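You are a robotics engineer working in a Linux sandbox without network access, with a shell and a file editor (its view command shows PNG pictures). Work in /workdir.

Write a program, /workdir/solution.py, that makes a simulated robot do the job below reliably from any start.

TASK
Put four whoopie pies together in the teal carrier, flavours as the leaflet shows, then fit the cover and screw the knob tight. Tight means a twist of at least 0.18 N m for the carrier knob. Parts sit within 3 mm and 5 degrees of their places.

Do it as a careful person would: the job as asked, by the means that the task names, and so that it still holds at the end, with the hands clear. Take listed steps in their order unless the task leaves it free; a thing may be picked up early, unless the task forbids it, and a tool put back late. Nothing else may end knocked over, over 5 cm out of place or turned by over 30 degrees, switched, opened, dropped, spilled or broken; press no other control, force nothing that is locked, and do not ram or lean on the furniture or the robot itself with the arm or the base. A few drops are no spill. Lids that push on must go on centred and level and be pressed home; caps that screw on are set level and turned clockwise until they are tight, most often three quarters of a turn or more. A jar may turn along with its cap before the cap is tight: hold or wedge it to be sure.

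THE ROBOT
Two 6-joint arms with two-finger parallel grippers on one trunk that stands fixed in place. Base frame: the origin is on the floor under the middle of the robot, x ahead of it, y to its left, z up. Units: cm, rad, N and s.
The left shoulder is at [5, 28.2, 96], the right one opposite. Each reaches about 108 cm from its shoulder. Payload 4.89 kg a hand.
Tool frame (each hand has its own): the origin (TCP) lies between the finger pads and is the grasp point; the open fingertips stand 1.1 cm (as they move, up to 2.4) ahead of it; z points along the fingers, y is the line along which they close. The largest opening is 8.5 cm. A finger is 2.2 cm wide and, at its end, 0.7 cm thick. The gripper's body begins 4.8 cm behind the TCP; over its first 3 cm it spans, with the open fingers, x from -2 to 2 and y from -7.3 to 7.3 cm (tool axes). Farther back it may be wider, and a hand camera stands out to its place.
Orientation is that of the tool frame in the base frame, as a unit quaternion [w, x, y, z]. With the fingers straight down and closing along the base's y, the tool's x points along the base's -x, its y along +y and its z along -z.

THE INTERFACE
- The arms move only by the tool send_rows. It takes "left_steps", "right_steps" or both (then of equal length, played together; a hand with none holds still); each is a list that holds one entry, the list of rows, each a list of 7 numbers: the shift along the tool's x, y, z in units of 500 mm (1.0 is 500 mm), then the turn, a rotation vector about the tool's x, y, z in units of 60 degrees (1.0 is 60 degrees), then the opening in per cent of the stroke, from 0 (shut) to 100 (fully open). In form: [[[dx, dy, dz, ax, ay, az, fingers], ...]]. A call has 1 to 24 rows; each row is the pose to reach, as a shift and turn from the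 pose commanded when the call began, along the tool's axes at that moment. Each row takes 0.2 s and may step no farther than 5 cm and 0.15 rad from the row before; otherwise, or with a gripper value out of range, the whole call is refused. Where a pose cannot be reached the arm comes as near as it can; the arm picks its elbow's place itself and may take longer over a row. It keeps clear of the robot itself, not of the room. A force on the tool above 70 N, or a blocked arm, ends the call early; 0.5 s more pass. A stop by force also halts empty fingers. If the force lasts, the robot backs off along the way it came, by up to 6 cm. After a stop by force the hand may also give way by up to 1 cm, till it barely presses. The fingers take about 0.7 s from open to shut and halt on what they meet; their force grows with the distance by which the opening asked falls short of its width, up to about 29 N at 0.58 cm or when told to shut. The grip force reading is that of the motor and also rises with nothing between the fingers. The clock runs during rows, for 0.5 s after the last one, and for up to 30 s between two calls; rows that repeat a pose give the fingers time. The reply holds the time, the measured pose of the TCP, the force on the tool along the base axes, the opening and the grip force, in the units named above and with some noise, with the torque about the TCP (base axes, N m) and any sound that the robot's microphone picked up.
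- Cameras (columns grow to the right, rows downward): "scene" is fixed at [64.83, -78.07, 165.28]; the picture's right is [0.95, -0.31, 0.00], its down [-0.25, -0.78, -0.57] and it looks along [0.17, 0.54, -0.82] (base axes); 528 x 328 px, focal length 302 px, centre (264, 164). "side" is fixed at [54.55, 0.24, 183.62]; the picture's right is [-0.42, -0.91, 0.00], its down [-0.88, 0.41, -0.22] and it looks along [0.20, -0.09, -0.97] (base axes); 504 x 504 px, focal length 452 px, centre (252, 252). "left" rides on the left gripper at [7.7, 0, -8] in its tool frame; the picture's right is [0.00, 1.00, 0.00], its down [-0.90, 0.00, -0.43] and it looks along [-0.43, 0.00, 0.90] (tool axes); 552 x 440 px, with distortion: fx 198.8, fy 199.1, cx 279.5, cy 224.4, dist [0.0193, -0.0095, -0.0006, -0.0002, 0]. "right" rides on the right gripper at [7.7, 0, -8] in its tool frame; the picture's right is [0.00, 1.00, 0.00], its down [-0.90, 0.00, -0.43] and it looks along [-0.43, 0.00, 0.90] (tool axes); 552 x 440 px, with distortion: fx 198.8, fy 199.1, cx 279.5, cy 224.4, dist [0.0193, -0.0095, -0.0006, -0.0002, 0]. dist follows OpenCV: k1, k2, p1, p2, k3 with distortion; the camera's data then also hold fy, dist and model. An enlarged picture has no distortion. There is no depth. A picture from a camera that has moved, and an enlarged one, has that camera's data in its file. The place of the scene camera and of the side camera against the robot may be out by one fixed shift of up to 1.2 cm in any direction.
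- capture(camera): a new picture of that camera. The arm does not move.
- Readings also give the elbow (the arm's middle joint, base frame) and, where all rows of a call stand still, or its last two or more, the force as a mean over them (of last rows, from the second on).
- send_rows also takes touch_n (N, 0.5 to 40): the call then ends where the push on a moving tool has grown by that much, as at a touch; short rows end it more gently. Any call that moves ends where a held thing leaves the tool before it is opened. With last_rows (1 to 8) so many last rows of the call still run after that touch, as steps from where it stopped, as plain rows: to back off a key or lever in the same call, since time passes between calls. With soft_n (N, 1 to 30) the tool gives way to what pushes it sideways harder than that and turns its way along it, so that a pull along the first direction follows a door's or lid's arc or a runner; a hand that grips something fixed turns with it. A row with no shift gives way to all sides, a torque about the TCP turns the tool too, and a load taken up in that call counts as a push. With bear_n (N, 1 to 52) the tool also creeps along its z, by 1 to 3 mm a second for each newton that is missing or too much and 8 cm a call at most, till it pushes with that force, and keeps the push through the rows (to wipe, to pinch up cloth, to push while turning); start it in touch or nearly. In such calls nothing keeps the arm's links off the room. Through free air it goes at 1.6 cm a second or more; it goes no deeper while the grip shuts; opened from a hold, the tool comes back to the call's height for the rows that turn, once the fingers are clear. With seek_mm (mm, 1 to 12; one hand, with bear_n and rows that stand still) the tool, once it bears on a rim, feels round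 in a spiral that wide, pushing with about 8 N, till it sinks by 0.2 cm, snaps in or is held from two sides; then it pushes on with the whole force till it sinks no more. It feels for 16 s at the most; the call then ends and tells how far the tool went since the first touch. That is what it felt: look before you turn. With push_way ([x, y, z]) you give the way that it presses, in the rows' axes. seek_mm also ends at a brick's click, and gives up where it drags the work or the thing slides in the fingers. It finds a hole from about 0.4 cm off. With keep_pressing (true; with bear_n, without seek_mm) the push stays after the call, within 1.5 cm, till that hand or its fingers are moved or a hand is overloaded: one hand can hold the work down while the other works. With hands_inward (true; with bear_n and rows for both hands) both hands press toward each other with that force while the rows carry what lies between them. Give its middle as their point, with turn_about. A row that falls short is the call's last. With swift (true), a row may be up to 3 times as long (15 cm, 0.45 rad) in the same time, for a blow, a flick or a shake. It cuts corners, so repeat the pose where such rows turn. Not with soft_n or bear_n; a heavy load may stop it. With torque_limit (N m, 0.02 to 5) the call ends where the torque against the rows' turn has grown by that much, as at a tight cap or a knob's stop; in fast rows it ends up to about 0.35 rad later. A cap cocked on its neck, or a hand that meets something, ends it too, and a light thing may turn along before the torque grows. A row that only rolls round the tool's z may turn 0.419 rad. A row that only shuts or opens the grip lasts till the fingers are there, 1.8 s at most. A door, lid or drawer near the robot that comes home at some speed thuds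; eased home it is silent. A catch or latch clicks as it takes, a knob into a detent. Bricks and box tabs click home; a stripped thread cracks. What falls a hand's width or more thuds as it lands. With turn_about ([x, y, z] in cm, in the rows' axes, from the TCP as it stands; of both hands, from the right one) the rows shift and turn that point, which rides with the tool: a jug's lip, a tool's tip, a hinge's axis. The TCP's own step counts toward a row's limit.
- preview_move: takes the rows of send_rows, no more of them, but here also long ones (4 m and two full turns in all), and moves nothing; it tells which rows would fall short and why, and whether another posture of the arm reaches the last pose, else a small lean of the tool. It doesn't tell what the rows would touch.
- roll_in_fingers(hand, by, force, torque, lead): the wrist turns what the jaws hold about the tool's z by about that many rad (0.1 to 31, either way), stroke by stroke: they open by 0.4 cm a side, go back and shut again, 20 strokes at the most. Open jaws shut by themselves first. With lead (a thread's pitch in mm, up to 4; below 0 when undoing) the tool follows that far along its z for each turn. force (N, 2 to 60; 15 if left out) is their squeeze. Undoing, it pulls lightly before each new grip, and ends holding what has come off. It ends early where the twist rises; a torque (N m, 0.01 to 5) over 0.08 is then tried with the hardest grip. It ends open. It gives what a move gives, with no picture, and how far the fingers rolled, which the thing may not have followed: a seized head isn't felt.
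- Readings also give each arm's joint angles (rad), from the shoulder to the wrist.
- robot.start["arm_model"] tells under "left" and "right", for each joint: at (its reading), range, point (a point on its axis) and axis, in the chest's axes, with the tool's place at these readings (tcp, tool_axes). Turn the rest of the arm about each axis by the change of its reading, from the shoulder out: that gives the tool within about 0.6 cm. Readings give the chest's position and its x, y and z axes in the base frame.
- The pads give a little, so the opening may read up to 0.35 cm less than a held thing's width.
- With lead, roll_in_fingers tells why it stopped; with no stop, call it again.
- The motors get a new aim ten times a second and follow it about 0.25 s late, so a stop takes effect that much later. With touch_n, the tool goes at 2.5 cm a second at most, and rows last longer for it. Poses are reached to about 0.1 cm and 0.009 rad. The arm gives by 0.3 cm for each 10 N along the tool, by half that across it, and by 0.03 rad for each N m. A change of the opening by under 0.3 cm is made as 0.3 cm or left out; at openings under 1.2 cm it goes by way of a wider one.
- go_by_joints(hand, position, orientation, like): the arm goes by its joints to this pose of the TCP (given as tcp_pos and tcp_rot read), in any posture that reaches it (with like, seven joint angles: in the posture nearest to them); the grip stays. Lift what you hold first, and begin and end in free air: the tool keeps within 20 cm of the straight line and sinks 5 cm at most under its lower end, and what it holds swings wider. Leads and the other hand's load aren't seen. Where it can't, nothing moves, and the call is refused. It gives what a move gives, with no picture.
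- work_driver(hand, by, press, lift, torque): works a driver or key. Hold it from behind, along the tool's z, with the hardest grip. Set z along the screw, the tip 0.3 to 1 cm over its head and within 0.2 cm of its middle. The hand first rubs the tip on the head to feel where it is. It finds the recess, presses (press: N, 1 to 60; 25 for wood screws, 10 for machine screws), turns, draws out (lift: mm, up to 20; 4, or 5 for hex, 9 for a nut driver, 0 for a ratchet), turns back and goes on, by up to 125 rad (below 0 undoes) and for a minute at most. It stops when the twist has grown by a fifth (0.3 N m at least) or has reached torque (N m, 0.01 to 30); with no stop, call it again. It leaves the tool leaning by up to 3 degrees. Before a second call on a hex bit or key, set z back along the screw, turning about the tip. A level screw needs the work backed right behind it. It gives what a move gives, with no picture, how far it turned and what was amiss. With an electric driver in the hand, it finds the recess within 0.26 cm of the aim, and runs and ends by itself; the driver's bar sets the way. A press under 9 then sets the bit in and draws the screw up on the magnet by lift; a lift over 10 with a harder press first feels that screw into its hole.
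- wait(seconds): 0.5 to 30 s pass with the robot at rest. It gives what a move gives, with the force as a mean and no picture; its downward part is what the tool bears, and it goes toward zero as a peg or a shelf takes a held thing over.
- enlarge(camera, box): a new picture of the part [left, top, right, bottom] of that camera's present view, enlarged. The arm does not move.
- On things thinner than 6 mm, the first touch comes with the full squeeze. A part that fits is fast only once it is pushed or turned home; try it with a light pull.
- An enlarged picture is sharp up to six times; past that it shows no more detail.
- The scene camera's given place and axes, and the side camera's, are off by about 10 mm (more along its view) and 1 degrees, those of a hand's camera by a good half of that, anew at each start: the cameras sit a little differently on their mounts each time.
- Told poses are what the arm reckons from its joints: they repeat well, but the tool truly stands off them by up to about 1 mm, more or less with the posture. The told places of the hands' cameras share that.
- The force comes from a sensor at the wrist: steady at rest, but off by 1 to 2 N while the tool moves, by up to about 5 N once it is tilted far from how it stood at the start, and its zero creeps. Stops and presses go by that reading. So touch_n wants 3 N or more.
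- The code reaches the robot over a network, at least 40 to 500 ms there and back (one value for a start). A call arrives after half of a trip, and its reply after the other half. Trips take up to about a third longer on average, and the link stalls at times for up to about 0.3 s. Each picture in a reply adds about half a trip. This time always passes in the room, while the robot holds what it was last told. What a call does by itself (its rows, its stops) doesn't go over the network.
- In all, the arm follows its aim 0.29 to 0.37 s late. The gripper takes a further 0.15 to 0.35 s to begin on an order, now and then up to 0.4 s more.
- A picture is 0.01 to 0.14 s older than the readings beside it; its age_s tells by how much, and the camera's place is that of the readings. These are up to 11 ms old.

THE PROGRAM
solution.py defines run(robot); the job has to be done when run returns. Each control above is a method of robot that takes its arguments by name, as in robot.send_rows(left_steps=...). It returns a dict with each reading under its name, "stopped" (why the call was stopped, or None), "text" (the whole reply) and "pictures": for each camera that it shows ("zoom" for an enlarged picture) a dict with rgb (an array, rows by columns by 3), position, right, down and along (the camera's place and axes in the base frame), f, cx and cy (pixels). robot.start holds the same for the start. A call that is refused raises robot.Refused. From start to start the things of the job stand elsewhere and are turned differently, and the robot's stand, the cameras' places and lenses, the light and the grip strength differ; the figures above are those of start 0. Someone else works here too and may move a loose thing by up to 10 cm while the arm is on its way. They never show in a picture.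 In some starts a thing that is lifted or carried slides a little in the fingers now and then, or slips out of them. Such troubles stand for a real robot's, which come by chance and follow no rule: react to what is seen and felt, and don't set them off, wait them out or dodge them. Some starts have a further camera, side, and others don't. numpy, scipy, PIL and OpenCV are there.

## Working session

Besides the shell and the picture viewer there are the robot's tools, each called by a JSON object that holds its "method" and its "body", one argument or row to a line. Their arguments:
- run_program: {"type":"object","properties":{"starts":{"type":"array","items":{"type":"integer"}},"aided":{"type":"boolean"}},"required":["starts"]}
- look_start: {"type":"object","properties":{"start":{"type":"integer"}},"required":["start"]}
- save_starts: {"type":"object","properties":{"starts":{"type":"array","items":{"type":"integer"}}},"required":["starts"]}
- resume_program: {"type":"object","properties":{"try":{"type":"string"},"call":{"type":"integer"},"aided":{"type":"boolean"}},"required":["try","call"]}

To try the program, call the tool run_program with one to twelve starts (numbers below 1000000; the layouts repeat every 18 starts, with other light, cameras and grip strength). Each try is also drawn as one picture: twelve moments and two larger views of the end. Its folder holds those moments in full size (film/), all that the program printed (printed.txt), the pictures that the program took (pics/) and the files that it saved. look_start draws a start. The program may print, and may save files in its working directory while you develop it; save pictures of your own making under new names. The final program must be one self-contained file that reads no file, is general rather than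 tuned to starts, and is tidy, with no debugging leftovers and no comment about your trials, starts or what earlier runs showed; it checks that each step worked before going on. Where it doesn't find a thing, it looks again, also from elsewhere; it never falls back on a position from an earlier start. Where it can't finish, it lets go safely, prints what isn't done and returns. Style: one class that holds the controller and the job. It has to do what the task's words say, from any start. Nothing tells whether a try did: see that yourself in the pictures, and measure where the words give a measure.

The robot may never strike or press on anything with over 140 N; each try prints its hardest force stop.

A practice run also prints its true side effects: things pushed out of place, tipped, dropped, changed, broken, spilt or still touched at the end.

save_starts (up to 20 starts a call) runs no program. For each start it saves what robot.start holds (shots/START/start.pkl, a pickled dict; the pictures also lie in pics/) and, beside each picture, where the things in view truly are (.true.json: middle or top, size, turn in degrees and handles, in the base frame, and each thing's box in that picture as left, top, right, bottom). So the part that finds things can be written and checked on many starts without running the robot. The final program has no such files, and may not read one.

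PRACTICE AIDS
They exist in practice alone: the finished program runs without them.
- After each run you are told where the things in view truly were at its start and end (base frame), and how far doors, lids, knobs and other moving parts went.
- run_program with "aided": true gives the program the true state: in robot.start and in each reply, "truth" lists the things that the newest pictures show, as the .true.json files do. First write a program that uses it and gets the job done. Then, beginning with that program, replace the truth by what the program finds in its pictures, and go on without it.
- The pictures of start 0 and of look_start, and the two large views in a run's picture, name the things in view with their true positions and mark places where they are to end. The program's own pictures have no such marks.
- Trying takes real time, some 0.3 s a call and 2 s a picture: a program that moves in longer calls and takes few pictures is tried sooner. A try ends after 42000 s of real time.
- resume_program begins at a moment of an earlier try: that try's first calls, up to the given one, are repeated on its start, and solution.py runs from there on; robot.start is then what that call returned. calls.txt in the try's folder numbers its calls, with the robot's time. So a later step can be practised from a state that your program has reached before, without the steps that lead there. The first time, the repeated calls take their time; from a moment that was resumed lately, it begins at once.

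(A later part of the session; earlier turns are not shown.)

```bash
cd /workdir && sed -n 580,612p solution.py; sed -n 995,1070p solution.py; sed -n 1220,1350p solution.py
```

```text
        elif trust >= part.trust and not part.askew:
            part.kind, part.pos, part.trust = fit.kind, pos, trust
        return part

    def forget(self, part):
        self.loose = [other for other in self.loose if other is not part]

    def overview(self, hand, attempt=0):
        """Three pictures of a hand's side of the table, each attempt from other places."""
        ahead, shift, height, yaw = ((76, 0, 29, 0), (68, -9, 24, -25), (86, 6, 25, 25))[attempt % 3]
        views = []
        for aside in sorted((8, 26, 44), key=lambda y: abs(y - abs(self.pose(hand)[0][1]))):
            spot = np.array([ahead, (aside + shift) * SIDES[hand], height], float)
            self.go_near(hand, spot, facing(yaw))
            views.append(self.look(hand, at_height(self.pose(hand)[0], 1.5), 26.0))
            views[-1].half = 38.0
        return views

    def survey(self, attempt, kind, colour):
        """Look the table over for loose parts, and harder for one of this kind and colour."""
        self.inspect()
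        views = []
        for hand in ('right', 'left'):
            views += self.overview(hand, attempt)
            for fit in map(self.merge, self.group(views[-3:])):
                if fit.kind == 'cover' or self.misfit(fit) < 0.8:
                    self.remember(fit, SURVEYED)
        if kind in LAYERS:
            self.find_askew(views, kind, colour)
        elif kind == 'knob':
            self.find_fallen_knob(views)

    def vote(self, views, near, radius):
    def load_pos(self):
        tcp, rot = self.pose(self.held.hand)
        return tcp + rot @ self.held.offset

    def sight_part(self, hand, part, kind, half):
        """Look at a part from where the hand is. Returns the view if it is there and of that kind."""
        before, waist = part.pos, KINDS[kind].waist * UP
        view = self.look(hand, before + waist, half)
        fits = self.scan(view, LAYERS + ('knob', 'cover'))
        others = [fit for fit in fits if not self.same(fit, part)]
        # On a pie, a top's outline runs into that of the bottom, so its known height is the better guide.
        if self.on_carrier(before) or len(others) == len(fits):
            fit = self.trace(view, kind, before, fixed=True)
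            if fit and self.same(fit, part) and fit.quality > (0.6 if self.on_carrier(before) else 0.75):
                fits = others + [fit]
        seen = []
        for fit in fits:
            if self.same(fit, part):
                seen.append(self.remember(fit, SURE))
            elif apart(fit.pos, self.carrier) > KINDS['carrier'].radius:
                self.remember(fit, GLIMPSED)
        if part.askew:
            centre = self.ring_near(view, before + waist, KINDS[kind].radius, part.colour)
            seen, part.pos = ([], before) if centre is None else ([part], centre - waist)
        if not any(other is part for other in seen):
            self.forget(part)
            self.lost = part
            return None
        return view if part.kind == kind and np.linalg.norm(part.pos - before) < 1.0 else None

    def pick(self, hand, part, kind, lean):
        """Grip a part. False if it was not what or where it was thought to be, or was not got."""
        shape = KINDS[kind]
        rot = self.stance(hand, kind, part.pos, lean, part)
        self.gap[hand] = shape.wide
        above = at_height(part.pos, self.hover_height(kind) - (5.0 if kind == 'cover' else 0.0))
        if not self.travel(hand, self.grip_point(kind, above, rot), rot):
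            return False
        view = self.sight_part(hand, part, kind, 13.0)
        if view is None:
            return False
        self.blank_part(view, kind, part.pos)
        grid, seen, paper = self.paper_map(view, part.pos, 5.0)
        rim = seen & ~paper & (cv2.dilate(np.uint8(paper), np.ones((9, 9))) > 0)
        rot = self.stance(hand, kind, part.pos, lean, part, grid[rim])
        if rot is None:
            return False
        standoff = (shape.height - shape.tips + 1.2) * UP
        tcp = self.grip_point(kind, part.pos, rot)
        if not (self.move(hand, at_height(tcp, self.pose(hand)[0][2]), rot)
                and self.lower(hand, tcp + standoff) and self.sight_part(hand, part, kind, 5.0)):
            return False
        self.move(hand, self.grip_point(kind, part.pos, rot) + standoff, rot)
        if part.askew:
            part.pos = at_height(part.pos, max(part.pos[2] - 0.5, TRAY))
        tcp = self.grip_point(kind, part.pos, rot)
        # Until this grip has worked, the next one keeps away from where its fingers go.
        retry = any(apart(part.pos, snag[:3]) < shape.wide for snag in self.snags)
        self.snags += [(*(part.pos + side * (shape.wide / 2 + 0.4) * rot[:, 1])[:2], 0.1,
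                        part.pos[2] + shape.height) for side in (1, -1)]
        if not self.lower(hand, tcp, step=0.25):
            touched = self.pose(hand)[0]
            if not retry or touched[2] > tcp[2] + 0.6:
                return False
            self.move(hand, touched + 0.45 * UP)
        self.set_gap(hand, shape.shut)
        tcp, rot = self.pose(hand)
        self.forget(part)
        self.held = Record(hand=hand, kind=kind, colour=part.colour, lean=lean, source=part.pos,
                           offset=rot.T @ (part.pos - tcp) * (1, 0, 1))
        if not (self.rise(hand, tcp[2] + 2.5) and self.keeps_load()):
            return False
        self.snags = []
        return True

    def sight_load(self, view):
            self.shift_load(spot - 0.4 * UP, step=0.15)
        if self.held and np.linalg.norm(self.load_pos() - spot) < 1.5:
            self.release()

    def choose(self, kind, colour):
        """The loose part to use next, strays first. The table is searched again if none is known."""
        for attempt in range(4):
            parts = [part for part in self.loose if part.colour == colour and (
                part.kind == kind
                or colour in CAKES and attempt > 0 and (part.trust < SURE or self.on_carrier(part.pos)))]
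            if parts:
                return min(parts, key=lambda part: (
                    part.kind != kind, not part.askew, not self.on_carrier(part.pos),
                    apart(part.pos, self.shoulder('right'))))
            if attempt < 3:
                self.survey(attempt, kind, colour)
        raise RuntimeError(f'no {colour} {kind} can be found')

    def recover(self):
        """After a step that went wrong: empty hands, held high, and a new look if a part is lost."""
        self.let_go()
        for hand in SIDES:
            self.rise(hand)
        lost, self.lost = self.lost, None
        if lost:
            self.survey(0, lost.kind, lost.colour)

    def fetch(self, kind, colour, goal):
        """End with a part of this kind in the right hand, held so that it can be set on goal().

        A part that is far off, askew or perched on a pie is first set down on the tray.
        """
        for attempt in range(10):
            part = self.choose(kind, colour)
            if kind == 'knob' and part.askew:
                self.right_knob(part)
                self.recover()
                continue
            needed = self.lean_for('right', part, kind, goal())
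            if needed is None:
                self.loose = [other for other in self.loose if not self.on_carrier(other.pos)]
                self.survey(attempt, kind, colour)
                continue
            lean = self.lean_for('right', part, kind, part.pos, goal())
            far = lean is None or lean > max(needed, 0 if kind == 'knob' else 8)
            stray = kind in LAYERS and self.on_carrier(part.pos)
            if part.askew or stray and part.pos[2] > goal()[2] + 0.6:
                helpers = ['right', 'left']
            else:
                helpers = ['left'] if far and not self.on_carrier(part.pos) else []
            if not any(self.relay(hand, part, kind) for hand in helpers):
                if lean is None:
                    self.forget(part)
                elif self.pick('right', part, kind, lean):
                    return
            self.recover()
            if stray:
                self.inspect()
        raise RuntimeError(f'the {colour} {kind} cannot be brought to its place')

    def line_up(self, goal, standoff):
        """Bring the held part over goal(), standoff cm above it, steering by the hand's camera."""
        kind = self.held.kind
        for _ in range(3):
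            if not self.carry_over(goal(), self.hover_height(kind)):
                return False
            for height in (goal()[2] + standoff, None):
                view = self.look('right', self.carrier, 12.0)
                if not self.sight_load(view):
                    return False
                if self.track_carrier(view) is None:
                    if not self.carry_over(goal(), self.hover_height(kind)):
                        return False
                    self.refind_carrier()
                    break
                if not self.shift_load(at_height(goal(), self.load_pos()[2])):
                    break
                if height is None:
                    return True
                if not self.shift_load(at_height(goal(), height), step=0.5):
                    break
            if not self.held:
                return False
        return False

    # --------------------------------------------------------------- the job

    def add_layer(self, index):
        """Put the next layer on one pie, and count it only if it is seen to sit right.

        The miss that is seen, in the tool's axes, trims the aim for the layers that follow.
        """
        stack = self.stacks[index]
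        kind = LAYERS[len(stack)]
        colour = PIES[index][2 if kind == 'filling' else 1]

        def goal():
            return self.next_seat(index) + at_height(self.pose('right')[1] @ self.trim, 0.0)

        self.fetch(kind, colour, goal)
        if LAYERS[len(stack)] == kind and self.line_up(goal, 1.0):
            self.shift_load(goal() + 0.03 * UP, step=0.15)
        if not self.held or np.linalg.norm(self.load_pos() - goal()) > 0.8:
            self.recover()
            self.inspect()
            return
        meant = at_height(self.next_seat(index) - self.well(index), 0.0)
        layer = Record(kind=kind, colour=colour, level=goal()[2], offset=meant)
        stack.append(layer)
        self.release()
        rot = self.pose('right')[1]
        self.inspect([index], self.look('right', self.carrier + DECK * UP, 12.0))
        self.trim += 0.3 * np.clip(rot.T @ (meant - layer.offset), -0.15, 0.15)

    def layers_missing(self):
        return sum(len(LAYERS) - len(stack) for stack in self.stacks)

    def build_pies(self):
        """All bottoms, then all fillings, then all tops, with a check of each finished layer."""
        self.built = False
        for _ in range(30):
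            index = min(range(len(PIES)), key=lambda index: len(self.stacks[index]))
            if len(self.stacks[index]) < len(LAYERS):
                self.add_layer(index)
            layers = {len(stack) for stack in self.stacks}
            if len(layers) == 1 and self.inspect() and layers == {len(LAYERS)}:
                self.built = True
                return
        raise RuntimeError('the layers do not stay in their places')

    def cover_is_on(self):
```

```bash
cd /workdir && for s in 129 130 131 132 133 134 135 136 137 138 139 140; do echo "== $s"; cat runs/041_start$s/printed.txt | tail -5; wc -l < runs/041_start$s/calls.txt; grep -ci "thud\|left the\|leaves\|slip\|slid" runs/041_start$s/calls.txt; done; head -90 runs/041_start130/calls.txt | cut -c1-220
```

```text
== 129
Done: four pies are in the carrier, the cover is on and the knob is tight.
579
0
== 130
Done: four pies are in the carrier, the cover is on and the knob is tight.
650
0
== 131
Done: four pies are in the carrier, the cover is on and the knob is tight.
548
0
== 132
Done: four pies are in the carrier, the cover is on and the knob is tight.
562
0
== 133
Done: four pies are in the carrier, the cover is on and the knob is tight.
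547
0
== 134
Done: four pies are in the carrier, the cover is on and the knob is tight.
601
0
== 135
Done: four pies are in the carrier, the cover is on and the knob is tight.
559
0
== 136
Done: four pies are in the carrier, the cover is on and the knob is tight.
537
0
== 137
Done: four pies are in the carrier, the cover is on and the knob is tight.
495
0
== 138
Done: four pies are in the carrier, the cover is on and the knob is tight.
508
0
== 139
Done: four pies are in the carrier, the cover is on and the knob is tight.
463
0
== 140
Done: four pies are in the carrier, the cover is on and the knob is tight.
522
0
1 1.8 s send_rows
2 1.9 s enlarge
3 4.2 s send_rows
4 4.3 s enlarge
5 7.6 s send_rows
6 7.7 s enlarge
7 15.6 s send_rows
8 17.0 s send_rows
9 17.1 s enlarge
10 19.6 s send_rows
11 19.7 s enlarge
12 22.4 s send_rows
13 22.5 s enlarge
14 24.6 s send_rows
15 24.7 s enlarge
16 26.7 s send_rows
17 28.1 s send_rows
18 28.2 s enlarge
19 30.7 s send_rows
20 30.8 s enlarge
21 33.1 s send_rows
22 33.2 s enlarge
23 43.5 s send_rows
24 45.5 s send_rows
25 45.6 s enlarge
26 47.9 s send_rows
27 48.1 s enlarge
28 50.4 s send_rows
29 50.5 s enlarge
30 55.8 s send_rows
31 56.0 s enlarge
32 58.2 s send_rows
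33 58.3 s enlarge
34 61.0 s send_rows
35 61.1 s enlarge
36 63.0 s send_rows
37 63.1 s enlarge
38 65.2 s send_rows
39 65.2 s enlarge
40 67.7 s send_rows
41 67.8 s enlarge
42 70.1 s send_rows
43 70.2 s enlarge
44 92.8 s send_rows
45 96.0 s send_rows
46 97.3 s send_rows
47 97.5 s enlarge
48 99.7 s send_rows
49 99.8 s enlarge
50 102.1 s send_rows
51 102.2 s enlarge
52 104.5 s send_rows
53 104.6 s enlarge
54 109.9 s send_rows
55 112.1 s send_rows
56 112.2 s enlarge
57 114.5 s send_rows
58 115.9 s send_rows
59 116.0 s enlarge
60 118.2 s send_rows
61 118.4 s enlarge
62 124.8 s send_rows
63 128.1 s send_rows
64 129.5 s send_rows
65 129.6 s enlarge
66 132.3 s send_rows
67 133.7 s send_rows
68 133.8 s enlarge
69 136.0 s send_rows
70 137.4 s send_rows
71 137.5 s enlarge
72 139.8 s send_rows
73 139.9 s enlarge
74 144.4 s send_rows
75 146.4 s send_rows
76 146.5 s enlarge
77 148.8 s send_rows
78 148.9 s enlarge
79 151.2 s send_rows
80 151.3 s enlarge
81 156.9 s send_rows
82 158.3 s send_rows
83 161.5 s send_rows
84 161.7 s enlarge
85 163.7 s send_rows
86 165.1 s send_rows
87 165.2 s enlarge
88 167.5 s send_rows
89 167.6 s enlarge
90 169.9 s send_rows
```

```bash
cd /workdir; echo ------; cat rp.py | head -80; echo -----; cat mk.sh; echo ----; cat mont.py; ls runs/041_start130/pics | head -100
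```

```text
------
"""replay helpers"""
import pickle, cv2, numpy as np, os, sys, copy, functools, importlib
sys.path.insert(0,'/workdir')
@functools.lru_cache(3)
def tape(run): return run,pickle.load(open(f'/workdir/runs/{run}/tape.pkl','rb'))
@functools.lru_cache(3)
def snaps(run): return pickle.load(open(f'/workdir/runs/{run}/snaps.pkl','rb'))
def unpack(run,r):
    r=dict(r)
    if r.get('pictures'): r['pictures']={c:{**p,'rgb':cv2.imread(f'/workdir/runs/{run}/pics/'+p['rgb'] if isinstance(p['rgb'],str) else zooms(run)[p['rgb']-1])[...,::-1].copy()} for c,p in r['pictures'].items()}
    return r
class Fake:
    replay=True
    class Refused(Exception): pass
    def __init__(s,T,i=0): s.run,s.T=T; s.i=i; s.start=unpack(s.run,s.T[0][2])
    def __getattr__(s,name):
        def call(**kw):
            s.i+=1; assert s.T[s.i][0]==name,(s.i,name,s.T[s.i][0]); return unpack(s.run,s.T[s.i][2])
        return call
@functools.lru_cache(9)
def zooms(run):
    import glob
    return sorted(glob.glob(f'/workdir/runs/{run}/pics/*_zoom.png'),key=lambda f:int(os.path.basename(f).split('_')[0]))
def crop(im,v,g,half=5,size=400):
    import sol
    c=sol.project(v,np.array(g,float)).astype(int); r=int(half*v.f/np.linalg.norm(v.pos-g))
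    im=cv2.copyMakeBorder(im,900,900,900,900,0)[c[1]+900-r:c[1]+900+r,c[0]+900-r:c[0]+900+r]
    im=cv2.resize(im,(size,size),interpolation=cv2.INTER_CUBIC); cv2.putText(im,str(v.n),(3,14),0,.5,(0,255,255),1)
    return im
class One:
    def __init__(s,run,n):
        import json
        f=zooms(run)[n-1][:-4]; s.p={k:np.array(v) if isinstance(v,list) else v for k,v in json.load(open(f+'.json')).items()}
        s.p['rgb']=cv2.imread(f+'.png')[...,::-1].copy()
    def enlarge(s,**k): return {'pictures':{'zoom':s.p}}
def at(run,n):
    """job (current sol.py) and view number n of a run"""
    import sol
    snap,a,call,who=snaps(run)[n]
    job=sol.WhoopiePieJob.__new__(sol.WhoopiePieJob); vars(job).update(copy.deepcopy(snap)); job.robot=One(run,n)
    v=job.look(*a); v.n=n; v.who=who
    return job,v
def show(job,v,fits=(),extra=(),gain=True):
    import sol
    im=v.rgb[...,::-1]; im=np.clip((im/np.percentile(im,99))**.7*255,0,255).astype(np.uint8).copy()
    im[(v.free<.5)&(cv2.dilate(v.free,np.ones((3,3)))>.5)]=(255,0,255)
    for f in fits:
        if f is None: continue
        for prof in sol.KINDS[f.kind].outlines[:1]:
            e=getattr(f,'edge',None) or job.edges(v,prof,f.pos,.2)
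            if e is None: continue
            res=sol.apart(sol.unproject(v,e.pixels,f.pos[2]+e.rings[:,1]),f.pos)-e.rings[:,0]
            for p,r in zip(e.pixels,res): cv2.circle(im,tuple(np.round(p).astype(int)),1,(0,255,0) if abs(r)<.1 else (0,0,255),-1)
        p=sol.project(v,f.pos+[0,0,sol.KINDS[f.kind].waist]).astype(int)
        cv2.putText(im,'%s %.2f z%.1f'%(f.kind[:3],getattr(f,'quality',0),f.pos[2]),(p[0]-40,p[1]),0,.4,(0,255,255),1)
    for P in extra:
        for p in sol.project(v,np.atleast_2d(P)): cv2.circle(im,tuple(np.round(p).astype(int)),1,(255,255,0),-1)
    cv2.putText(im,str(v.n),(3,14),0,.5,(0,255,255),1)
    return im
def sheet(ims,cols=3,out='/workdir/v/a.png',sc=1):
    ims=[cv2.resize(i,None,fx=sc,fy=sc,interpolation=cv2.INTER_AREA) for i in ims] if sc!=1 else ims
    H=max(i.shape[0] for i in ims); W=max(i.shape[1] for i in ims)
    o=np.zeros((H*((len(ims)+cols-1)//cols),W*cols,3),np.uint8)
    for j,i in enumerate(ims): o[j//cols*H:j//cols*H+i.shape[0],j%cols*W:j%cols*W+i.shape[1]]=i
    cv2.imwrite(out,o)
if __name__=='__main__':
    run=sys.argv[1]; src=open(f'/workdir/runs/{run}/solution.py').read().split('# ======== development')[0]+open('/workdir/dev.py').read()
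    os.makedirs('/tmp/rp',exist_ok=True); os.chdir('/tmp/rp'); g={'__name__':'x'}; exec(src,g)
    if len(sys.argv)>2: g['_MAXPICS']=int(sys.argv[2])
    g['run'](Fake(tape(run))); os.system(f'cp snaps.pkl /workdir/runs/{run}/; cp log.txt /workdir/runs/{run}/log2.txt')
-----
cat sol.py dev.py > solution.py
----
import sys, cv2, numpy as np
# usage: mont.py out cols scale files...
out, cols, sc = sys.argv[1], int(sys.argv[2]), float(sys.argv[3])
ims=[cv2.imread(f) for f in sys.argv[4:]]
ims=[cv2.resize(i,None,fx=sc,fy=sc,interpolation=cv2.INTER_AREA if sc<1 else cv2.INTER_CUBIC) for i in ims]
W=max(i.shape[1] for i in ims);H=max(i.shape[0] for i in ims)
rows=(len(ims)+cols-1)//cols
o=np.zeros((H*rows,W*cols,3),np.uint8)
import os
for j,im in enumerate(ims):
    im=im.copy()
    cv2.putText(im,os.path.basename(sys.argv[4+j])[:-4],(3,12),0,0.4,(0,255,255),1)
    o[j//cols*H:j//cols*H+im.shape[0], j%cols*W:j%cols*W+im.shape[1]]=im
cv2.imwrite(out,o)
000_left.json
000_left.png
000_right.json
000_right.png
000_scene.json
000_scene.png
000_side.json
000_side.png
002_zoom.json
002_zoom.png
004_zoom.json
004_zoom.png
007_zoom.json
007_zoom.png
011_zoom.json
011_zoom.png
013_zoom.json
013_zoom.png
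016_zoom.json
016_zoom.png
018_zoom.json
018_zoom.png
022_zoom.json
022_zoom.png
024_zoom.json
024_zoom.png
026_zoom.json
026_zoom.png
031_zoom.json
031_zoom.png
033_zoom.json
033_zoom.png
036_zoom.json
036_zoom.png
039_zoom.json
039_zoom.png
041_zoom.json
041_zoom.png
044_zoom.json
044_zoom.png
046_zoom.json
046_zoom.png
048_zoom.json
048_zoom.png
051_zoom.json
051_zoom.png
053_zoom.json
053_zoom.png
058_zoom.json
058_zoom.png
061_zoom.json
061_zoom.png
063_zoom.json
063_zoom.png
065_zoom.json
065_zoom.png
069_zoom.json
069_zoom.png
073_zoom.json
073_zoom.png
075_zoom.json
075_zoom.png
080_zoom.json
080_zoom.png
084_zoom.json
084_zoom.png
087_zoom.json
087_zoom.png
090_zoom.json
090_zoom.png
093_zoom.json
093_zoom.png
096_zoom.json
096_zoom.png
098_zoom.json
098_zoom.png
103_zoom.json
103_zoom.png
106_zoom.json
106_zoom.png
109_zoom.json
109_zoom.png
111_zoom.json
111_zoom.png
117_zoom.json
117_zoom.png
119_zoom.json
119_zoom.png
122_zoom.json
122_zoom.png
128_zoom.json
128_zoom.png
131_zoom.json
131_zoom.png
140_zoom.json
140_zoom.png
144_zoom.json
144_zoom.png
150_zoom.json
150_zoom.png
```

```bash
cd /workdir && sed -n 1,213p solution.py
```

```text
"""Put four whoopie pies together in the teal carrier, fit the cover and screw the knob tight.

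Every thing in this job is round, so each is found the same way: a ring filter on a top view of a
hand camera's picture proposes it, and a fit of its outline measures it. The right hand assembles;
the left hand brings it the parts that it cannot reach. Lengths are in cm, angles in degrees, and
heights count from the table top. A thing's place is the middle of its underside.
"""
from itertools import product
from types import SimpleNamespace as Record

import cv2
import numpy as np
from scipy.optimize import least_squares
from scipy.spatial.transform import Rotation

# The leaflet's pies: bearing of the well from the post (0 is ahead, 90 left), cake, filling.
PIES = [(-135, 'red velvet', 'white'), (45, 'vanilla', 'strawberry'),
        (-45, 'chocolate', 'mint'), (135, 'chocolate', 'white')]
LAYERS = ('bottom', 'filling', 'top')

# Colours as log(red / green), log(blue / green) and log(brightness / that of a picture's light parts).
# Marshmallow and the knob are white.
COLOURS = {'white': (0.05, -0.07, -0.3), 'strawberry': (0.44, 0.09, -0.55), 'mint': (-0.27, -0.26, -0.8),
           'chocolate': (0.41, -0.2, -1.55), 'vanilla': (0.28, -0.63, -0.7),
           'red velvet': (1.1, -0.06, -1.4), 'teal': (-0.52, -0.02, -0.95)}
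CAKES = ('chocolate', 'vanilla', 'red velvet')
DOME = np.array([(2.55, 0.0), (2.71, 0.15), (2.71, 0.62), (2.5, 1.07), (2.0, 1.47), (1.25, 1.72)])

# outlines: profiles (radius, height) that a camera may see; waist: height of the ring that shows
# best; tips: height of the fingertips in the grip; wide, shut: openings to approach and to hold.
# Cake and cream dent easily, so they are held with only 1 to 2 N.
KINDS = {
    'bottom': Record(colours=CAKES, outlines=[DOME * (1, -1) + (0, 1.8)], radius=2.7, waist=1.4,
                     height=1.8, tips=0.9, wide=6.4, shut=5.0),
    'top': Record(colours=CAKES, outlines=[DOME + (0, 0.1)], radius=2.7, waist=0.5,
                  height=1.8, tips=0.2, wide=6.4, shut=5.0),
    'filling': Record(colours=('white', 'strawberry', 'mint'),
                      outlines=[np.array([(2.41, 0.15), (2.41, 1.25)]), np.array([(2.38, 1.27)])],
                      radius=2.45, waist=1.1, height=1.3, tips=0.25, wide=5.8, shut=4.55),
    'knob': Record(colours=('white',),
                   outlines=[np.array([(1.05, 0.0), (1.7, 1.5), (1.7, 2.7), (1.4, 3.0)]),
                             np.array([(1.65, 2.7), (1.4, 3.0)])],
                   radius=1.7, waist=2.5, height=3.0, tips=1.6, wide=4.8, shut=2.8),
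    'cover': Record(colours=('teal',),
                    outlines=[np.array([(1.88, 6.3), (1.88, 7.8)]), np.array([(1.88, 7.8)])],
                    radius=1.9, waist=7.6, height=7.8, tips=6.55, wide=5.4, shut=3.0),
    'carrier': Record(colours=('teal',),
                      outlines=[np.array([(10.5, 0.0), (10.5, 0.6), (9.5, 1.4)])],
                      radius=10.5, waist=0.4, height=2.0),
}
TRAY, TRAY_RIM = 0.4, 1.1
PLATE, DECK, WELL_RIM, STUD_TOP = 0.6, 1.4, 2.0, 9.6
WELL_OFFSET, WELL_RADIUS, POST_RADIUS = 6.0, 3.0, 0.6
COVER_RADIUS, COVER_WALL = 10.0, 6.3
KNOB_LOOSE, KNOB_HOME, THREAD_PITCH_MM = 9.1, 8.4, 1.25
# The knob's head and stem as profiles about the middle of the head, and the tilts it can rest in.
KNOB_SHAPES = [np.array([(1.3, -0.85), (1.68, -0.45), (1.68, 0.5), (1.35, 0.85)]),
               np.array([(1.05, -2.15), (1.05, -0.85)])]
KNOB_TILTS = (0, 69, 90, 180)
CLEAR = STUD_TOP + 1.0
PLACE_TOLERANCE = 0.2
WIDE_SPANS, CLOSE_SPANS = (0.6, 0.35, 0.2), (0.3, 0.2)
GLIMPSED, SURVEYED, SURE = range(3)
RUN_DOWN_TWIST, TIGHT_TWIST, FULL_TWIST, BEARING = 0.06, 0.22, 0.27, 15.0
TOUCH, FIRM_GRIP = 3.0, 8.0

SIDES = {'left': 1, 'right': -1}
SHOULDER = np.array([6.0, 42.0, 96.0])
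WRIST_OFFSET, WRIST_LINK, WRIST_TO_TCP, MAX_STRETCH = 13.4, 10.0, 24.2, 80.3
STROKE = 8.5
UP = np.array([0.0, 0.0, 1.0])


def facing(yaw, lean=0.0):
    """Fingers down, leaning away from the camera's side, then turned about the vertical."""
    turn = Rotation.from_euler('yz', [-lean, yaw], degrees=True)
    return turn.as_matrix() @ np.diag([-1.0, 1.0, -1.0])


def heading(degrees):
    """Level unit vectors for bearings."""
    angle = np.radians(degrees)
    return np.stack([np.cos(angle), np.sin(angle), np.zeros_like(angle)], -1)


def apart(a, b):
    """Level distance between points."""
    return np.linalg.norm((np.asarray(a) - b)[..., :2], axis=-1)


def at_height(point, height):
    return np.array([point[0], point[1], height])


def fingertip(gap):
    """How far the fingertips stand ahead of the TCP at this opening."""
    return np.interp(gap, [3.2, 4.4, 5.0, 6.4, 8.5], [2.35, 2.2, 2.1, 1.79, 1.1])


def finger_points(gap, side, margin=0.0):
    """Points on one finger and its links, in the tool frame."""
    points = []
    for back in np.linspace(-margin, 7.0, 12):
        half = np.interp(back, [3.8, 5.0], [1.1, 2.0]) + margin
        thick = np.interp(back, [0.0, 1.2, 3.8, 7.0], [0.7, 0.9, 1.9, 3.2]) + margin
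        points += [(x, side * (gap / 2 + y), fingertip(gap) - back)
                   for x in (-half, 0.0, half) for y in (-margin, thick / 2, thick)]
    return np.array(points)


def hand_points(gap):
    """Points on the fingers, on the undersides of the gripper's body and camera, and on the wrist."""
    body = [(x, y, -4.8) for x in np.linspace(-2, 2, 5) for y in np.linspace(-7.3, 7.3, 15)]
    camera = [(x, y, -7.0) for x in np.linspace(-4, 10, 15) for y in np.linspace(-4, 4, 9)]
    wrist = [5.0 * heading(turn) - back * UP for turn in range(0, 360, 30) for back in (12, 15, 18)]
    return np.vstack([finger_points(gap, 1), finger_points(gap, -1), body, camera, wrist])


def clearance(points, obstacles):
    """The least distance from these points to upright cylinders (x, y, radius, top height)."""
    beside = np.linalg.norm(points[:, None, :2] - obstacles[:, :2], axis=-1) - obstacles[:, 2]
    return np.maximum(beside, points[:, 2:] - obstacles[:, 3]).min()


def head_height(tilt):
    """How high the middle of the knob's head is over the surface that it touches at this tilt."""
    angle = np.radians(tilt)
    return (np.vstack(KNOB_SHAPES) @ (abs(np.sin(angle)), -np.cos(angle))).max()


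def project(view, points):
    local = (points - view.pos) @ view.axes
    return view.centre + view.f * local[..., :2] / np.maximum(local[..., 2:], 0.01)


def unproject(view, pixels, height):
    """Where the rays through these pixels reach that height."""
    flat = (pixels - view.centre) / view.f
    rays = np.concatenate([flat, np.ones_like(flat[..., :1])], -1) @ view.axes.T
    return view.pos + rays * np.expand_dims((height - view.pos[2]) / rays[..., 2], -1)


def outline_misses(view, edge, pos):
    """How far each edge point lies outside the outline of a round thing at pos."""
    return apart(unproject(view, edge.pixels, pos[2] + edge.rings[:, 1]), pos) - edge.rings[:, 0]


def sample(image, pixels):
    pixels = np.clip(pixels, -9, 9999).astype(np.float32)
    return cv2.remap(image, pixels[..., 0], pixels[..., 1], cv2.INTER_LINEAR)


def correlate(image, mask):
    return cv2.filter2D(np.float32(image), -1, np.float32(mask), borderType=cv2.BORDER_CONSTANT)


def knob_outline(view, head, tilt, bearing, height):
    """Points about the head, and their normals, on a tilted knob's outline as a view casts it on a
    level plane. Both are complex numbers, x + iy."""
    axes = Rotation.from_euler('yz', [tilt, bearing], degrees=True).as_matrix()
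    outline, front = [], None
    for profile in KNOB_SHAPES[::1 if (view.pos - head) @ axes[:, 2] > 0 else -1]:
        body = np.vstack([radius * heading(np.arange(0, 360, 15)) + up * UP for radius, up in profile])
        flat = unproject(view, project(view, head + body @ axes.T), height) - head
        hull = cv2.convexHull(np.float32(flat[:, :2]))
        corners = np.vstack([hull[:, 0], hull[0]]) @ (1, 1j)
        lengths = np.r_[0, np.cumsum(abs(np.diff(corners)))]
        points = np.interp(np.arange(0, lengths[-1], 0.25), lengths, corners)
        outline += [(point, 1j * way) for point, way in zip(points, np.roll(points, -1) - np.roll(points, 1))
                    if front is None or cv2.pointPolygonTest(front, (point.real, point.imag), False) < 0]
        front = hull
    return np.transpose(outline)


def colour_name(tone, radius):
    """The nearest colour. Warm light turns teal toward mint, but no mint thing is wider than a well."""
    name = min(COLOURS, key=lambda name: np.linalg.norm((tone - COLOURS[name]) * (1.0, 1.0, 0.17)))
    return 'teal' if name == 'mint' and radius > WELL_RADIUS else name


def loose_part(kind, colour, pos, trust, askew=False):
    """A part that is not yet in place. An askew one leans or lies on something else."""
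    return Record(kind=kind, colour=colour, pos=pos, trust=trust, askew=askew)


class WhoopiePieJob:
    """The controller of both arms and the job that they do."""

    def __init__(self, robot):
        self.robot = robot
        self.state = dict(robot.start)
        self.gap = {hand: STROKE for hand in SIDES}
        self.table = {hand: 0.0 for hand in SIDES}
        self.mount = {hand: np.zeros(6) for hand in SIDES}
        self.calibrated = set()
        self.lens = {hand: self.read_lens(hand) for hand in SIDES}
        self.paper = {}
        self.tray = None
        self.cover_place = None
        self.carrier = None
        self.carrier_yaw = 0.0
        self.stacks = [[] for _ in PIES]
        self.trim = np.zeros(3)
        self.built = False
        self.covered = False
        self.tight = False
        self.loose = []
        self.held = None
        self.lost = None
        self.snags = []

    # ---------------------------------------------------------------- motion
```

```bash
cd /workdir && sed -n 310,580p solution.py
```

```text
    def read_lens(self, hand):
        """The hand camera's plain picture, with its pose in the tool frame."""
        picture = self.robot.start['pictures'][hand]
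        tcp, rot = self.pose(hand)
        axes = np.column_stack([picture[name] for name in ('right', 'down', 'along')])
        return Record(pos=rot.T @ (picture['position'] - tcp), axes=rot.T @ axes, f=picture['f'],
                      centre=np.array([picture['cx'], picture['cy']]),
                      size=np.array(picture['rgb'].shape[1::-1]))

    def look(self, hand, middle, half):
        """An enlarged picture of what lies within half cm of a point, and of the hand's load."""
        tcp, rot = self.pose(hand)
        lens = self.lens[hand]
        points = middle + half * heading(np.arange(0, 360, 20))
        if self.held:
            load = tcp + rot @ self.held.offset + KINDS[self.held.kind].waist * UP
            points = np.vstack([points, load + 4.0 * heading(np.arange(0, 360, 45))])
        pixels = project(lens, (points - tcp) @ rot)
        low = np.clip(pixels.min(0), 0, lens.size - 100)
        high = np.clip(pixels.max(0), low + 100, lens.size)
        reply = self.robot.enlarge(camera=hand, box=[int(v) for v in (*low, *high)])
        picture = reply['pictures']['zoom']
        rgb = cv2.GaussianBlur(picture['rgb'].astype(np.float32), (0, 0), 0.9)
        log = np.log(rgb + 4.0)
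        log -= np.percentile(log.mean(2), 90)
        view = Record(
            hand=hand, middle=middle, half=half, rgb=rgb, f=picture['f'],
            tone=np.dstack([log[..., 0] - log[..., 1], log[..., 2] - log[..., 1], log.mean(2)]),
            centre=np.array([picture['cx'], picture['cy']]), told_pos=np.array(picture['position']),
            told_axes=np.column_stack([picture[name] for name in ('right', 'down', 'along')]),
            free=np.ones(rgb.shape[:2], np.float32))
        self.seat_camera(view, self.mount[hand])
        margin = 0.12 if hand in self.calibrated else 0.5
        for side in (1, -1):
            finger = finger_points(self.state[hand + '_finger_gap'], side, margin)
            self.blank(view, tcp + finger @ rot.T)
        return view

    def seat_camera(self, view, mount):
        """Correct a view's told camera pose by how the camera sits on its mount."""
        view.pos = view.told_pos + view.told_axes @ mount[:3] - self.table[view.hand] * UP
        view.axes = view.told_axes @ Rotation.from_rotvec(mount[3:]).as_matrix()

    @staticmethod
    def blank(view, points):
        """Mark the part of a view that these points hide."""
        pixels = np.clip(project(view, points), -5000, 5000)
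        cv2.fillConvexPoly(view.free, cv2.convexHull(np.int32(np.round(pixels))), 0.0)

    def blank_part(self, view, kind, pos):
        shape = KINDS[kind]
        ring = pos + (shape.radius + 0.1) * heading(np.arange(0, 360, 15))
        low = COVER_WALL if kind == 'cover' else 0.0
        self.blank(view, np.vstack([ring + low * UP, ring + shape.height * UP]))

    @staticmethod
    def top_view(view, middle, half, height, scale=6):
        """The level plane at a height as the camera saw it: points, tones, and which are seen."""
        ticks = np.arange(-half, half, 1 / scale)
        grid = np.dstack([*np.meshgrid(middle[0] + ticks, middle[1] + ticks, indexing='ij'),
                          np.full((len(ticks),) * 2, float(height))])
        pixels = project(view, grid)
        blur = max(0.5, 0.5 * view.f / (view.pos[2] - height) / scale)
        seen = cv2.erode(np.float32(sample(view.free, pixels) > 0.99), np.ones((3, 3)))
        return grid, sample(cv2.GaussianBlur(view.tone, (0, 0), blur), pixels), seen

    def edge_map(self, view, middle, half, height, scale, faint=0.015):
        """Which way the edges run on a level plane, as complex numbers that ignore their contrast."""
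        grid, tone, seen = self.top_view(view, middle, half, height, scale)
        along, across = np.gradient(tone * np.float32([1, 1, 0.4]), axis=(0, 1))
        weight = seen / ((along ** 2 + across ** 2).sum(-1) + faint ** 2)
        return grid, ((along + 1j * across) ** 2).sum(-1) * weight, seen

    def ring_scores(self, view, middle, half, height, radius, scale=6):
        """For each point of a level plane: the share of a ring around it that shows as an edge."""
        grid, ways, seen = self.edge_map(view, middle, half + radius, height, scale)
        ticks = np.arange(-int((radius + 0.6) * scale), int((radius + 0.6) * scale) + 1) / scale
        spokes = ticks[:, None] + 1j * ticks
        ring = np.exp(-0.5 * ((abs(spokes) - radius) / 0.2) ** 2)
        kernel = ring / ring.sum() * np.exp(2j * np.angle(spokes))
        score = correlate(ways.real, kernel.real) + correlate(ways.imag, kernel.imag)
        return grid, score / np.maximum(correlate(seen, abs(kernel)), 0.5)

    def rings(self, view, middle, half, height, radius, least=0.38):
        """Centres and colours of the rings of this size in a view, the clearest first."""
        grid, score = self.ring_scores(view, middle, half, height, radius)
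        peaks = (score == cv2.dilate(score, np.ones((13, 13)))) & (score > least)
        found = []
        for centre in grid[peaks][np.argsort(-score[peaks])][:30]:
            inside = centre + max(0.7 * radius, radius - 1.0) * heading(np.arange(0, 360, 10))
            pixels = project(view, inside[None])
            tones = sample(view.tone, pixels)[sample(view.free, pixels) > 0.99]
            if len(tones) > 8:
                found.append((centre, colour_name(np.median(tones, 0), radius)))
        return found

    @staticmethod
    def edges(view, profile, pos, span):
        """Edge points within span cm of the outline that a round thing at pos would show."""
        count = 192 if profile[0, 0] > 5 else 96
        ways = heading(np.arange(count) * 360 / count)
        outward = (ways @ (pos - view.pos))[:, None] + profile[:, 0]
        rings = profile[(outward / (view.pos[2] - pos[2] - profile[:, 1])).argmax(1)]
        outline = pos + ways * rings[:, :1] + UP * rings[:, 1:]
        step = 0.5 * np.linalg.norm(outline - view.pos, axis=1).mean() / view.f
        reach = max(int(span / step), 3) + 4
        offsets = np.arange(-reach, reach + 1) * step
        pixels = project(view, outline[:, None] + offsets[:, None] * ways[:, None])
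        seen = (sample(view.free, pixels) > 0.99).all(1)
        if seen.sum() < count / 8:
            return None
        # The first change of hue tells the edge from a shadow's. It is then placed exactly by
        # the part of the colour that the background, however lit, cannot give.
        tone, rgb = sample(view.tone, pixels), sample(view.rgb, pixels)
        inside = np.median(tone[seen, 0], 0)
        other = np.maximum.accumulate(np.linalg.norm(tone[..., :2] - inside[:2], axis=-1), axis=1)
        other = np.minimum(other, 0.2 + 0.45 * np.linalg.norm(inside[:2]))
        change = other[:, 6:] - other[:, :-6] + 0.2 * abs(tone[:, 6:, 2] - tone[:, :-6, 2])
        rough, rows = change.argmax(1), np.arange(count)
        behind = rgb[rows, np.minimum(rough + 9, len(offsets) - 1)] + 1.0
        behind /= np.linalg.norm(behind, axis=1, keepdims=True)
        slope = rgb[:, 6:] - rgb[:, :-6]
        slope -= 0.88 * (slope @ behind[:, :, None]) * behind[:, None]
        slope = np.linalg.norm(slope, axis=-1)
        near = abs(np.arange(slope.shape[1]) - rough[:, None]) <= 3
        best = (slope * near)[:, 1:-1].argmax(1) + 1
        before, peak, after = (slope[rows, best + k] for k in (-1, 0, 1))
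        shift = (after - before) / np.maximum(4 * peak - 2 * (before + after), 1e-3)
        offset = offsets[best + 3] + step * (np.clip(shift, -0.5, 0.5) + 0.8)
        good = seen & (change.max(1) > 0.015) & (rough > 0) & (rough < change.shape[1] - 1)
        if good.sum() < count / 8:
            return None
        return Record(pixels=project(view, (outline + offset[:, None] * ways)[good]),
                      rings=rings[good], seen=seen.sum(), share=seen.mean(),
                      colour=colour_name(inside, profile[0, 0]))

    def trace(self, view, kind, guess, fixed=False, spans=WIDE_SPANS):
        """Fit a thing's outline near a guess, at the guess's height if fixed. None if it is not there."""
        free = 2 if fixed else 3
        fits = []
        for profile in KINDS[kind].outlines:
            pos = np.array(guess, float)
            for span in spans:
                found = self.edges(view, profile, pos, span)
                if found is None:
                    break

                def misses(values):
                    return outline_misses(view, found, np.r_[values, guess[free:]])

                pos[:free] = least_squares(misses, pos[:free], loss='cauchy', f_scale=span / 5).x
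                if np.linalg.norm(pos - guess) > 5.0:
                    break
            else:
                quality = (abs(misses(pos[:free])) < 0.1).sum() / found.seen
                fits.append(Record(kind=kind, colour=found.colour, pos=pos, quality=quality,
                                   share=found.share, edge=found, view=view))
        fits = [fit for fit in fits if fit.quality > 0.5]
        return next((fit for fit in fits if all(fit.quality > other.quality - 0.08 for other in fits)), None)

    def paper_map(self, view, middle, half):
        """Points of the tray's floor, which of them are seen, and which show bare baking paper."""
        grid, tone, seen = self.top_view(view, middle, half, TRAY, 4)
        warmer = cv2.medianBlur(tone[..., 0] - tone[..., 1], 5) - self.paper[view.hand]
        return grid, seen > 0.5, (warmer > -0.06) & (warmer < 0.1) & (seen > 0.5)

    # -------------------------------------------------------- finding things

    def on_carrier(self, pos):
        return self.carrier is not None and apart(pos, self.carrier) < 10.0

    def support(self, kind, pos):
        """The height of the surface that a thing seen at pos most likely rests on."""
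        if kind == 'carrier':
            return 0.0
        if not self.on_carrier(pos):
            return TRAY if pos[2] > (0.25 if kind == 'knob' else 0.12) else 0.0
        if kind == 'cover':
            return PLATE
        levels = [DECK] + [PLATE + COVER_WALL] * self.covered
        for index, stack in enumerate(self.stacks):
            if stack and apart(pos, self.well(index)) < 3.0:
                levels += list(DECK + np.cumsum([KINDS[name].height for name in LAYERS[:len(stack) + 1]]))
        return min(levels, key=lambda level: abs(level - pos[2]))

    def misfit(self, fit):
        """How far a sighted thing seems to float over, or sink into, what it rests on."""
        return abs(fit.pos[2] - self.support(fit.kind, fit.pos))

    def scan(self, view, kinds=tuple(KINDS)):
        """All things of these kinds that a view shows."""
        searches = [(('carrier',), 0.4, 10.5), (LAYERS, 1.5, 2.55), (LAYERS, 4.0, 2.55),
                    (LAYERS, 5.5, 2.55), (('knob',), 2.9, 1.7), (('cover',), 8.2, 1.9)]
        slack = 1.5 if view.hand in self.calibrated else 3.0
        found = []
        for group, height, radius in searches:
            group = [kind for kind in group if kind in kinds]
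            for centre, colour in self.rings(view, view.middle, view.half, height, radius) if group else []:
                fits = [self.trace(view, kind, centre - KINDS[kind].waist * UP)
                        for kind in group if colour in KINDS[kind].colours]
                fits = [fit for fit in fits if fit and fit.colour == colour and fit.share > 0.4
                        and fit.quality > (0.55 if colour == 'teal' else 0.72)]
                fit = min(fits, key=self.misfit, default=None)
                if fit and self.misfit(fit) < slack and not any(self.same(fit, old) for old in found):
                    found.append(fit)
        return found

    @staticmethod
    def same(a, b, within=1.8):
        alike = a.kind == b.kind or {a.kind, b.kind} == {'bottom', 'top'}
        return alike and a.colour == b.colour and apart(a.pos, b.pos) < within

    def group(self, views, kinds=tuple(KINDS), within=1.8):
        """Sightings of the things that two or more views agree on, the nearest sighting first."""
        sightings = [fit for view in views for fit in self.scan(view, kinds)]
        groups = []
        for fit in sorted(sightings, key=lambda fit: np.linalg.norm(fit.pos - fit.view.pos)):
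            alike = next((group for group in groups if self.same(fit, group[0], within)), None)
            if alike:
                alike.append(fit)
            else:
                groups.append([fit])
        return [group for group in groups if len(group) > 1]

    def merge(self, fits):
        """One sighting out of several: it lies where their rays meet, which tells bottom from top."""
        first, options = fits[0], []
        for kind in ('bottom', 'top') if first.colour in CAKES else (first.kind,):
            waist = KINDS[kind].waist * UP
            weights, targets = [], []
            for fit in fits:
                point = fit.pos + KINDS[fit.kind].waist * UP
                refit = self.trace(fit.view, kind, point - waist) if kind != fit.kind else None
                point = refit.pos + waist if refit else point
                distance = np.linalg.norm(point - fit.view.pos)
                ray = (point - fit.view.pos) / distance
                trust = KINDS[kind].radius / distance
                weights.append((np.eye(3) - (1 - trust) * np.outer(ray, ray)) / distance)
                targets.append(weights[-1] @ point)
            point = np.linalg.lstsq(np.vstack(weights), np.concatenate(targets), rcond=None)[0]
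            options.append(Record(kind=kind, colour=first.colour, pos=point - waist, view=first.view))
        return min(options, key=self.misfit)

    def is_fitted(self, fit):
        """Whether a sighting shows the carrier or something that is already in place in it."""
        if fit.kind == 'cover':
            return apart(fit.pos, self.carrier) < 19.0 and (self.covered or not self.built)
        if fit.kind == 'knob':
            return self.on_carrier(fit.pos) and not self.covered
        return fit.kind == 'carrier' or self.built and self.on_carrier(fit.pos) or any(
            layer.colour == fit.colour
            and apart(fit.pos, self.well(index)) < (3.0 if fit.pos[2] < layer.level - 1.5 else 1.2)
            and (layer is stack[-1] or fit.pos[2] < layer.level + 1.5)
            for index, stack in enumerate(self.stacks) for layer in stack)

    def remember(self, fit, trust):
        """Note a loose part, in place of whatever was thought to lie there."""
        if self.is_fitted(fit):
            return None
        pos, waist = fit.pos, KINDS[fit.kind].waist * UP
        if not self.on_carrier(pos) or self.misfit(fit) < 0.35:
            level = self.support(fit.kind, pos)
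            pos = unproject(fit.view, project(fit.view, pos + waist), level + waist[2]) - waist
        part = next((old for old in self.loose if self.same(old, fit)), None)
        if part is None and trust == GLIMPSED and any(
                old.colour == fit.colour and apart(old.pos, pos) < 3.0 for old in self.loose):
            return None
        if part is None:
            part = loose_part(fit.kind, fit.colour, pos, trust)
            self.loose = [old for old in self.loose if old.askew or apart(old.pos, pos) > 3.0] + [part]
        elif trust >= part.trust and not part.askew:
```

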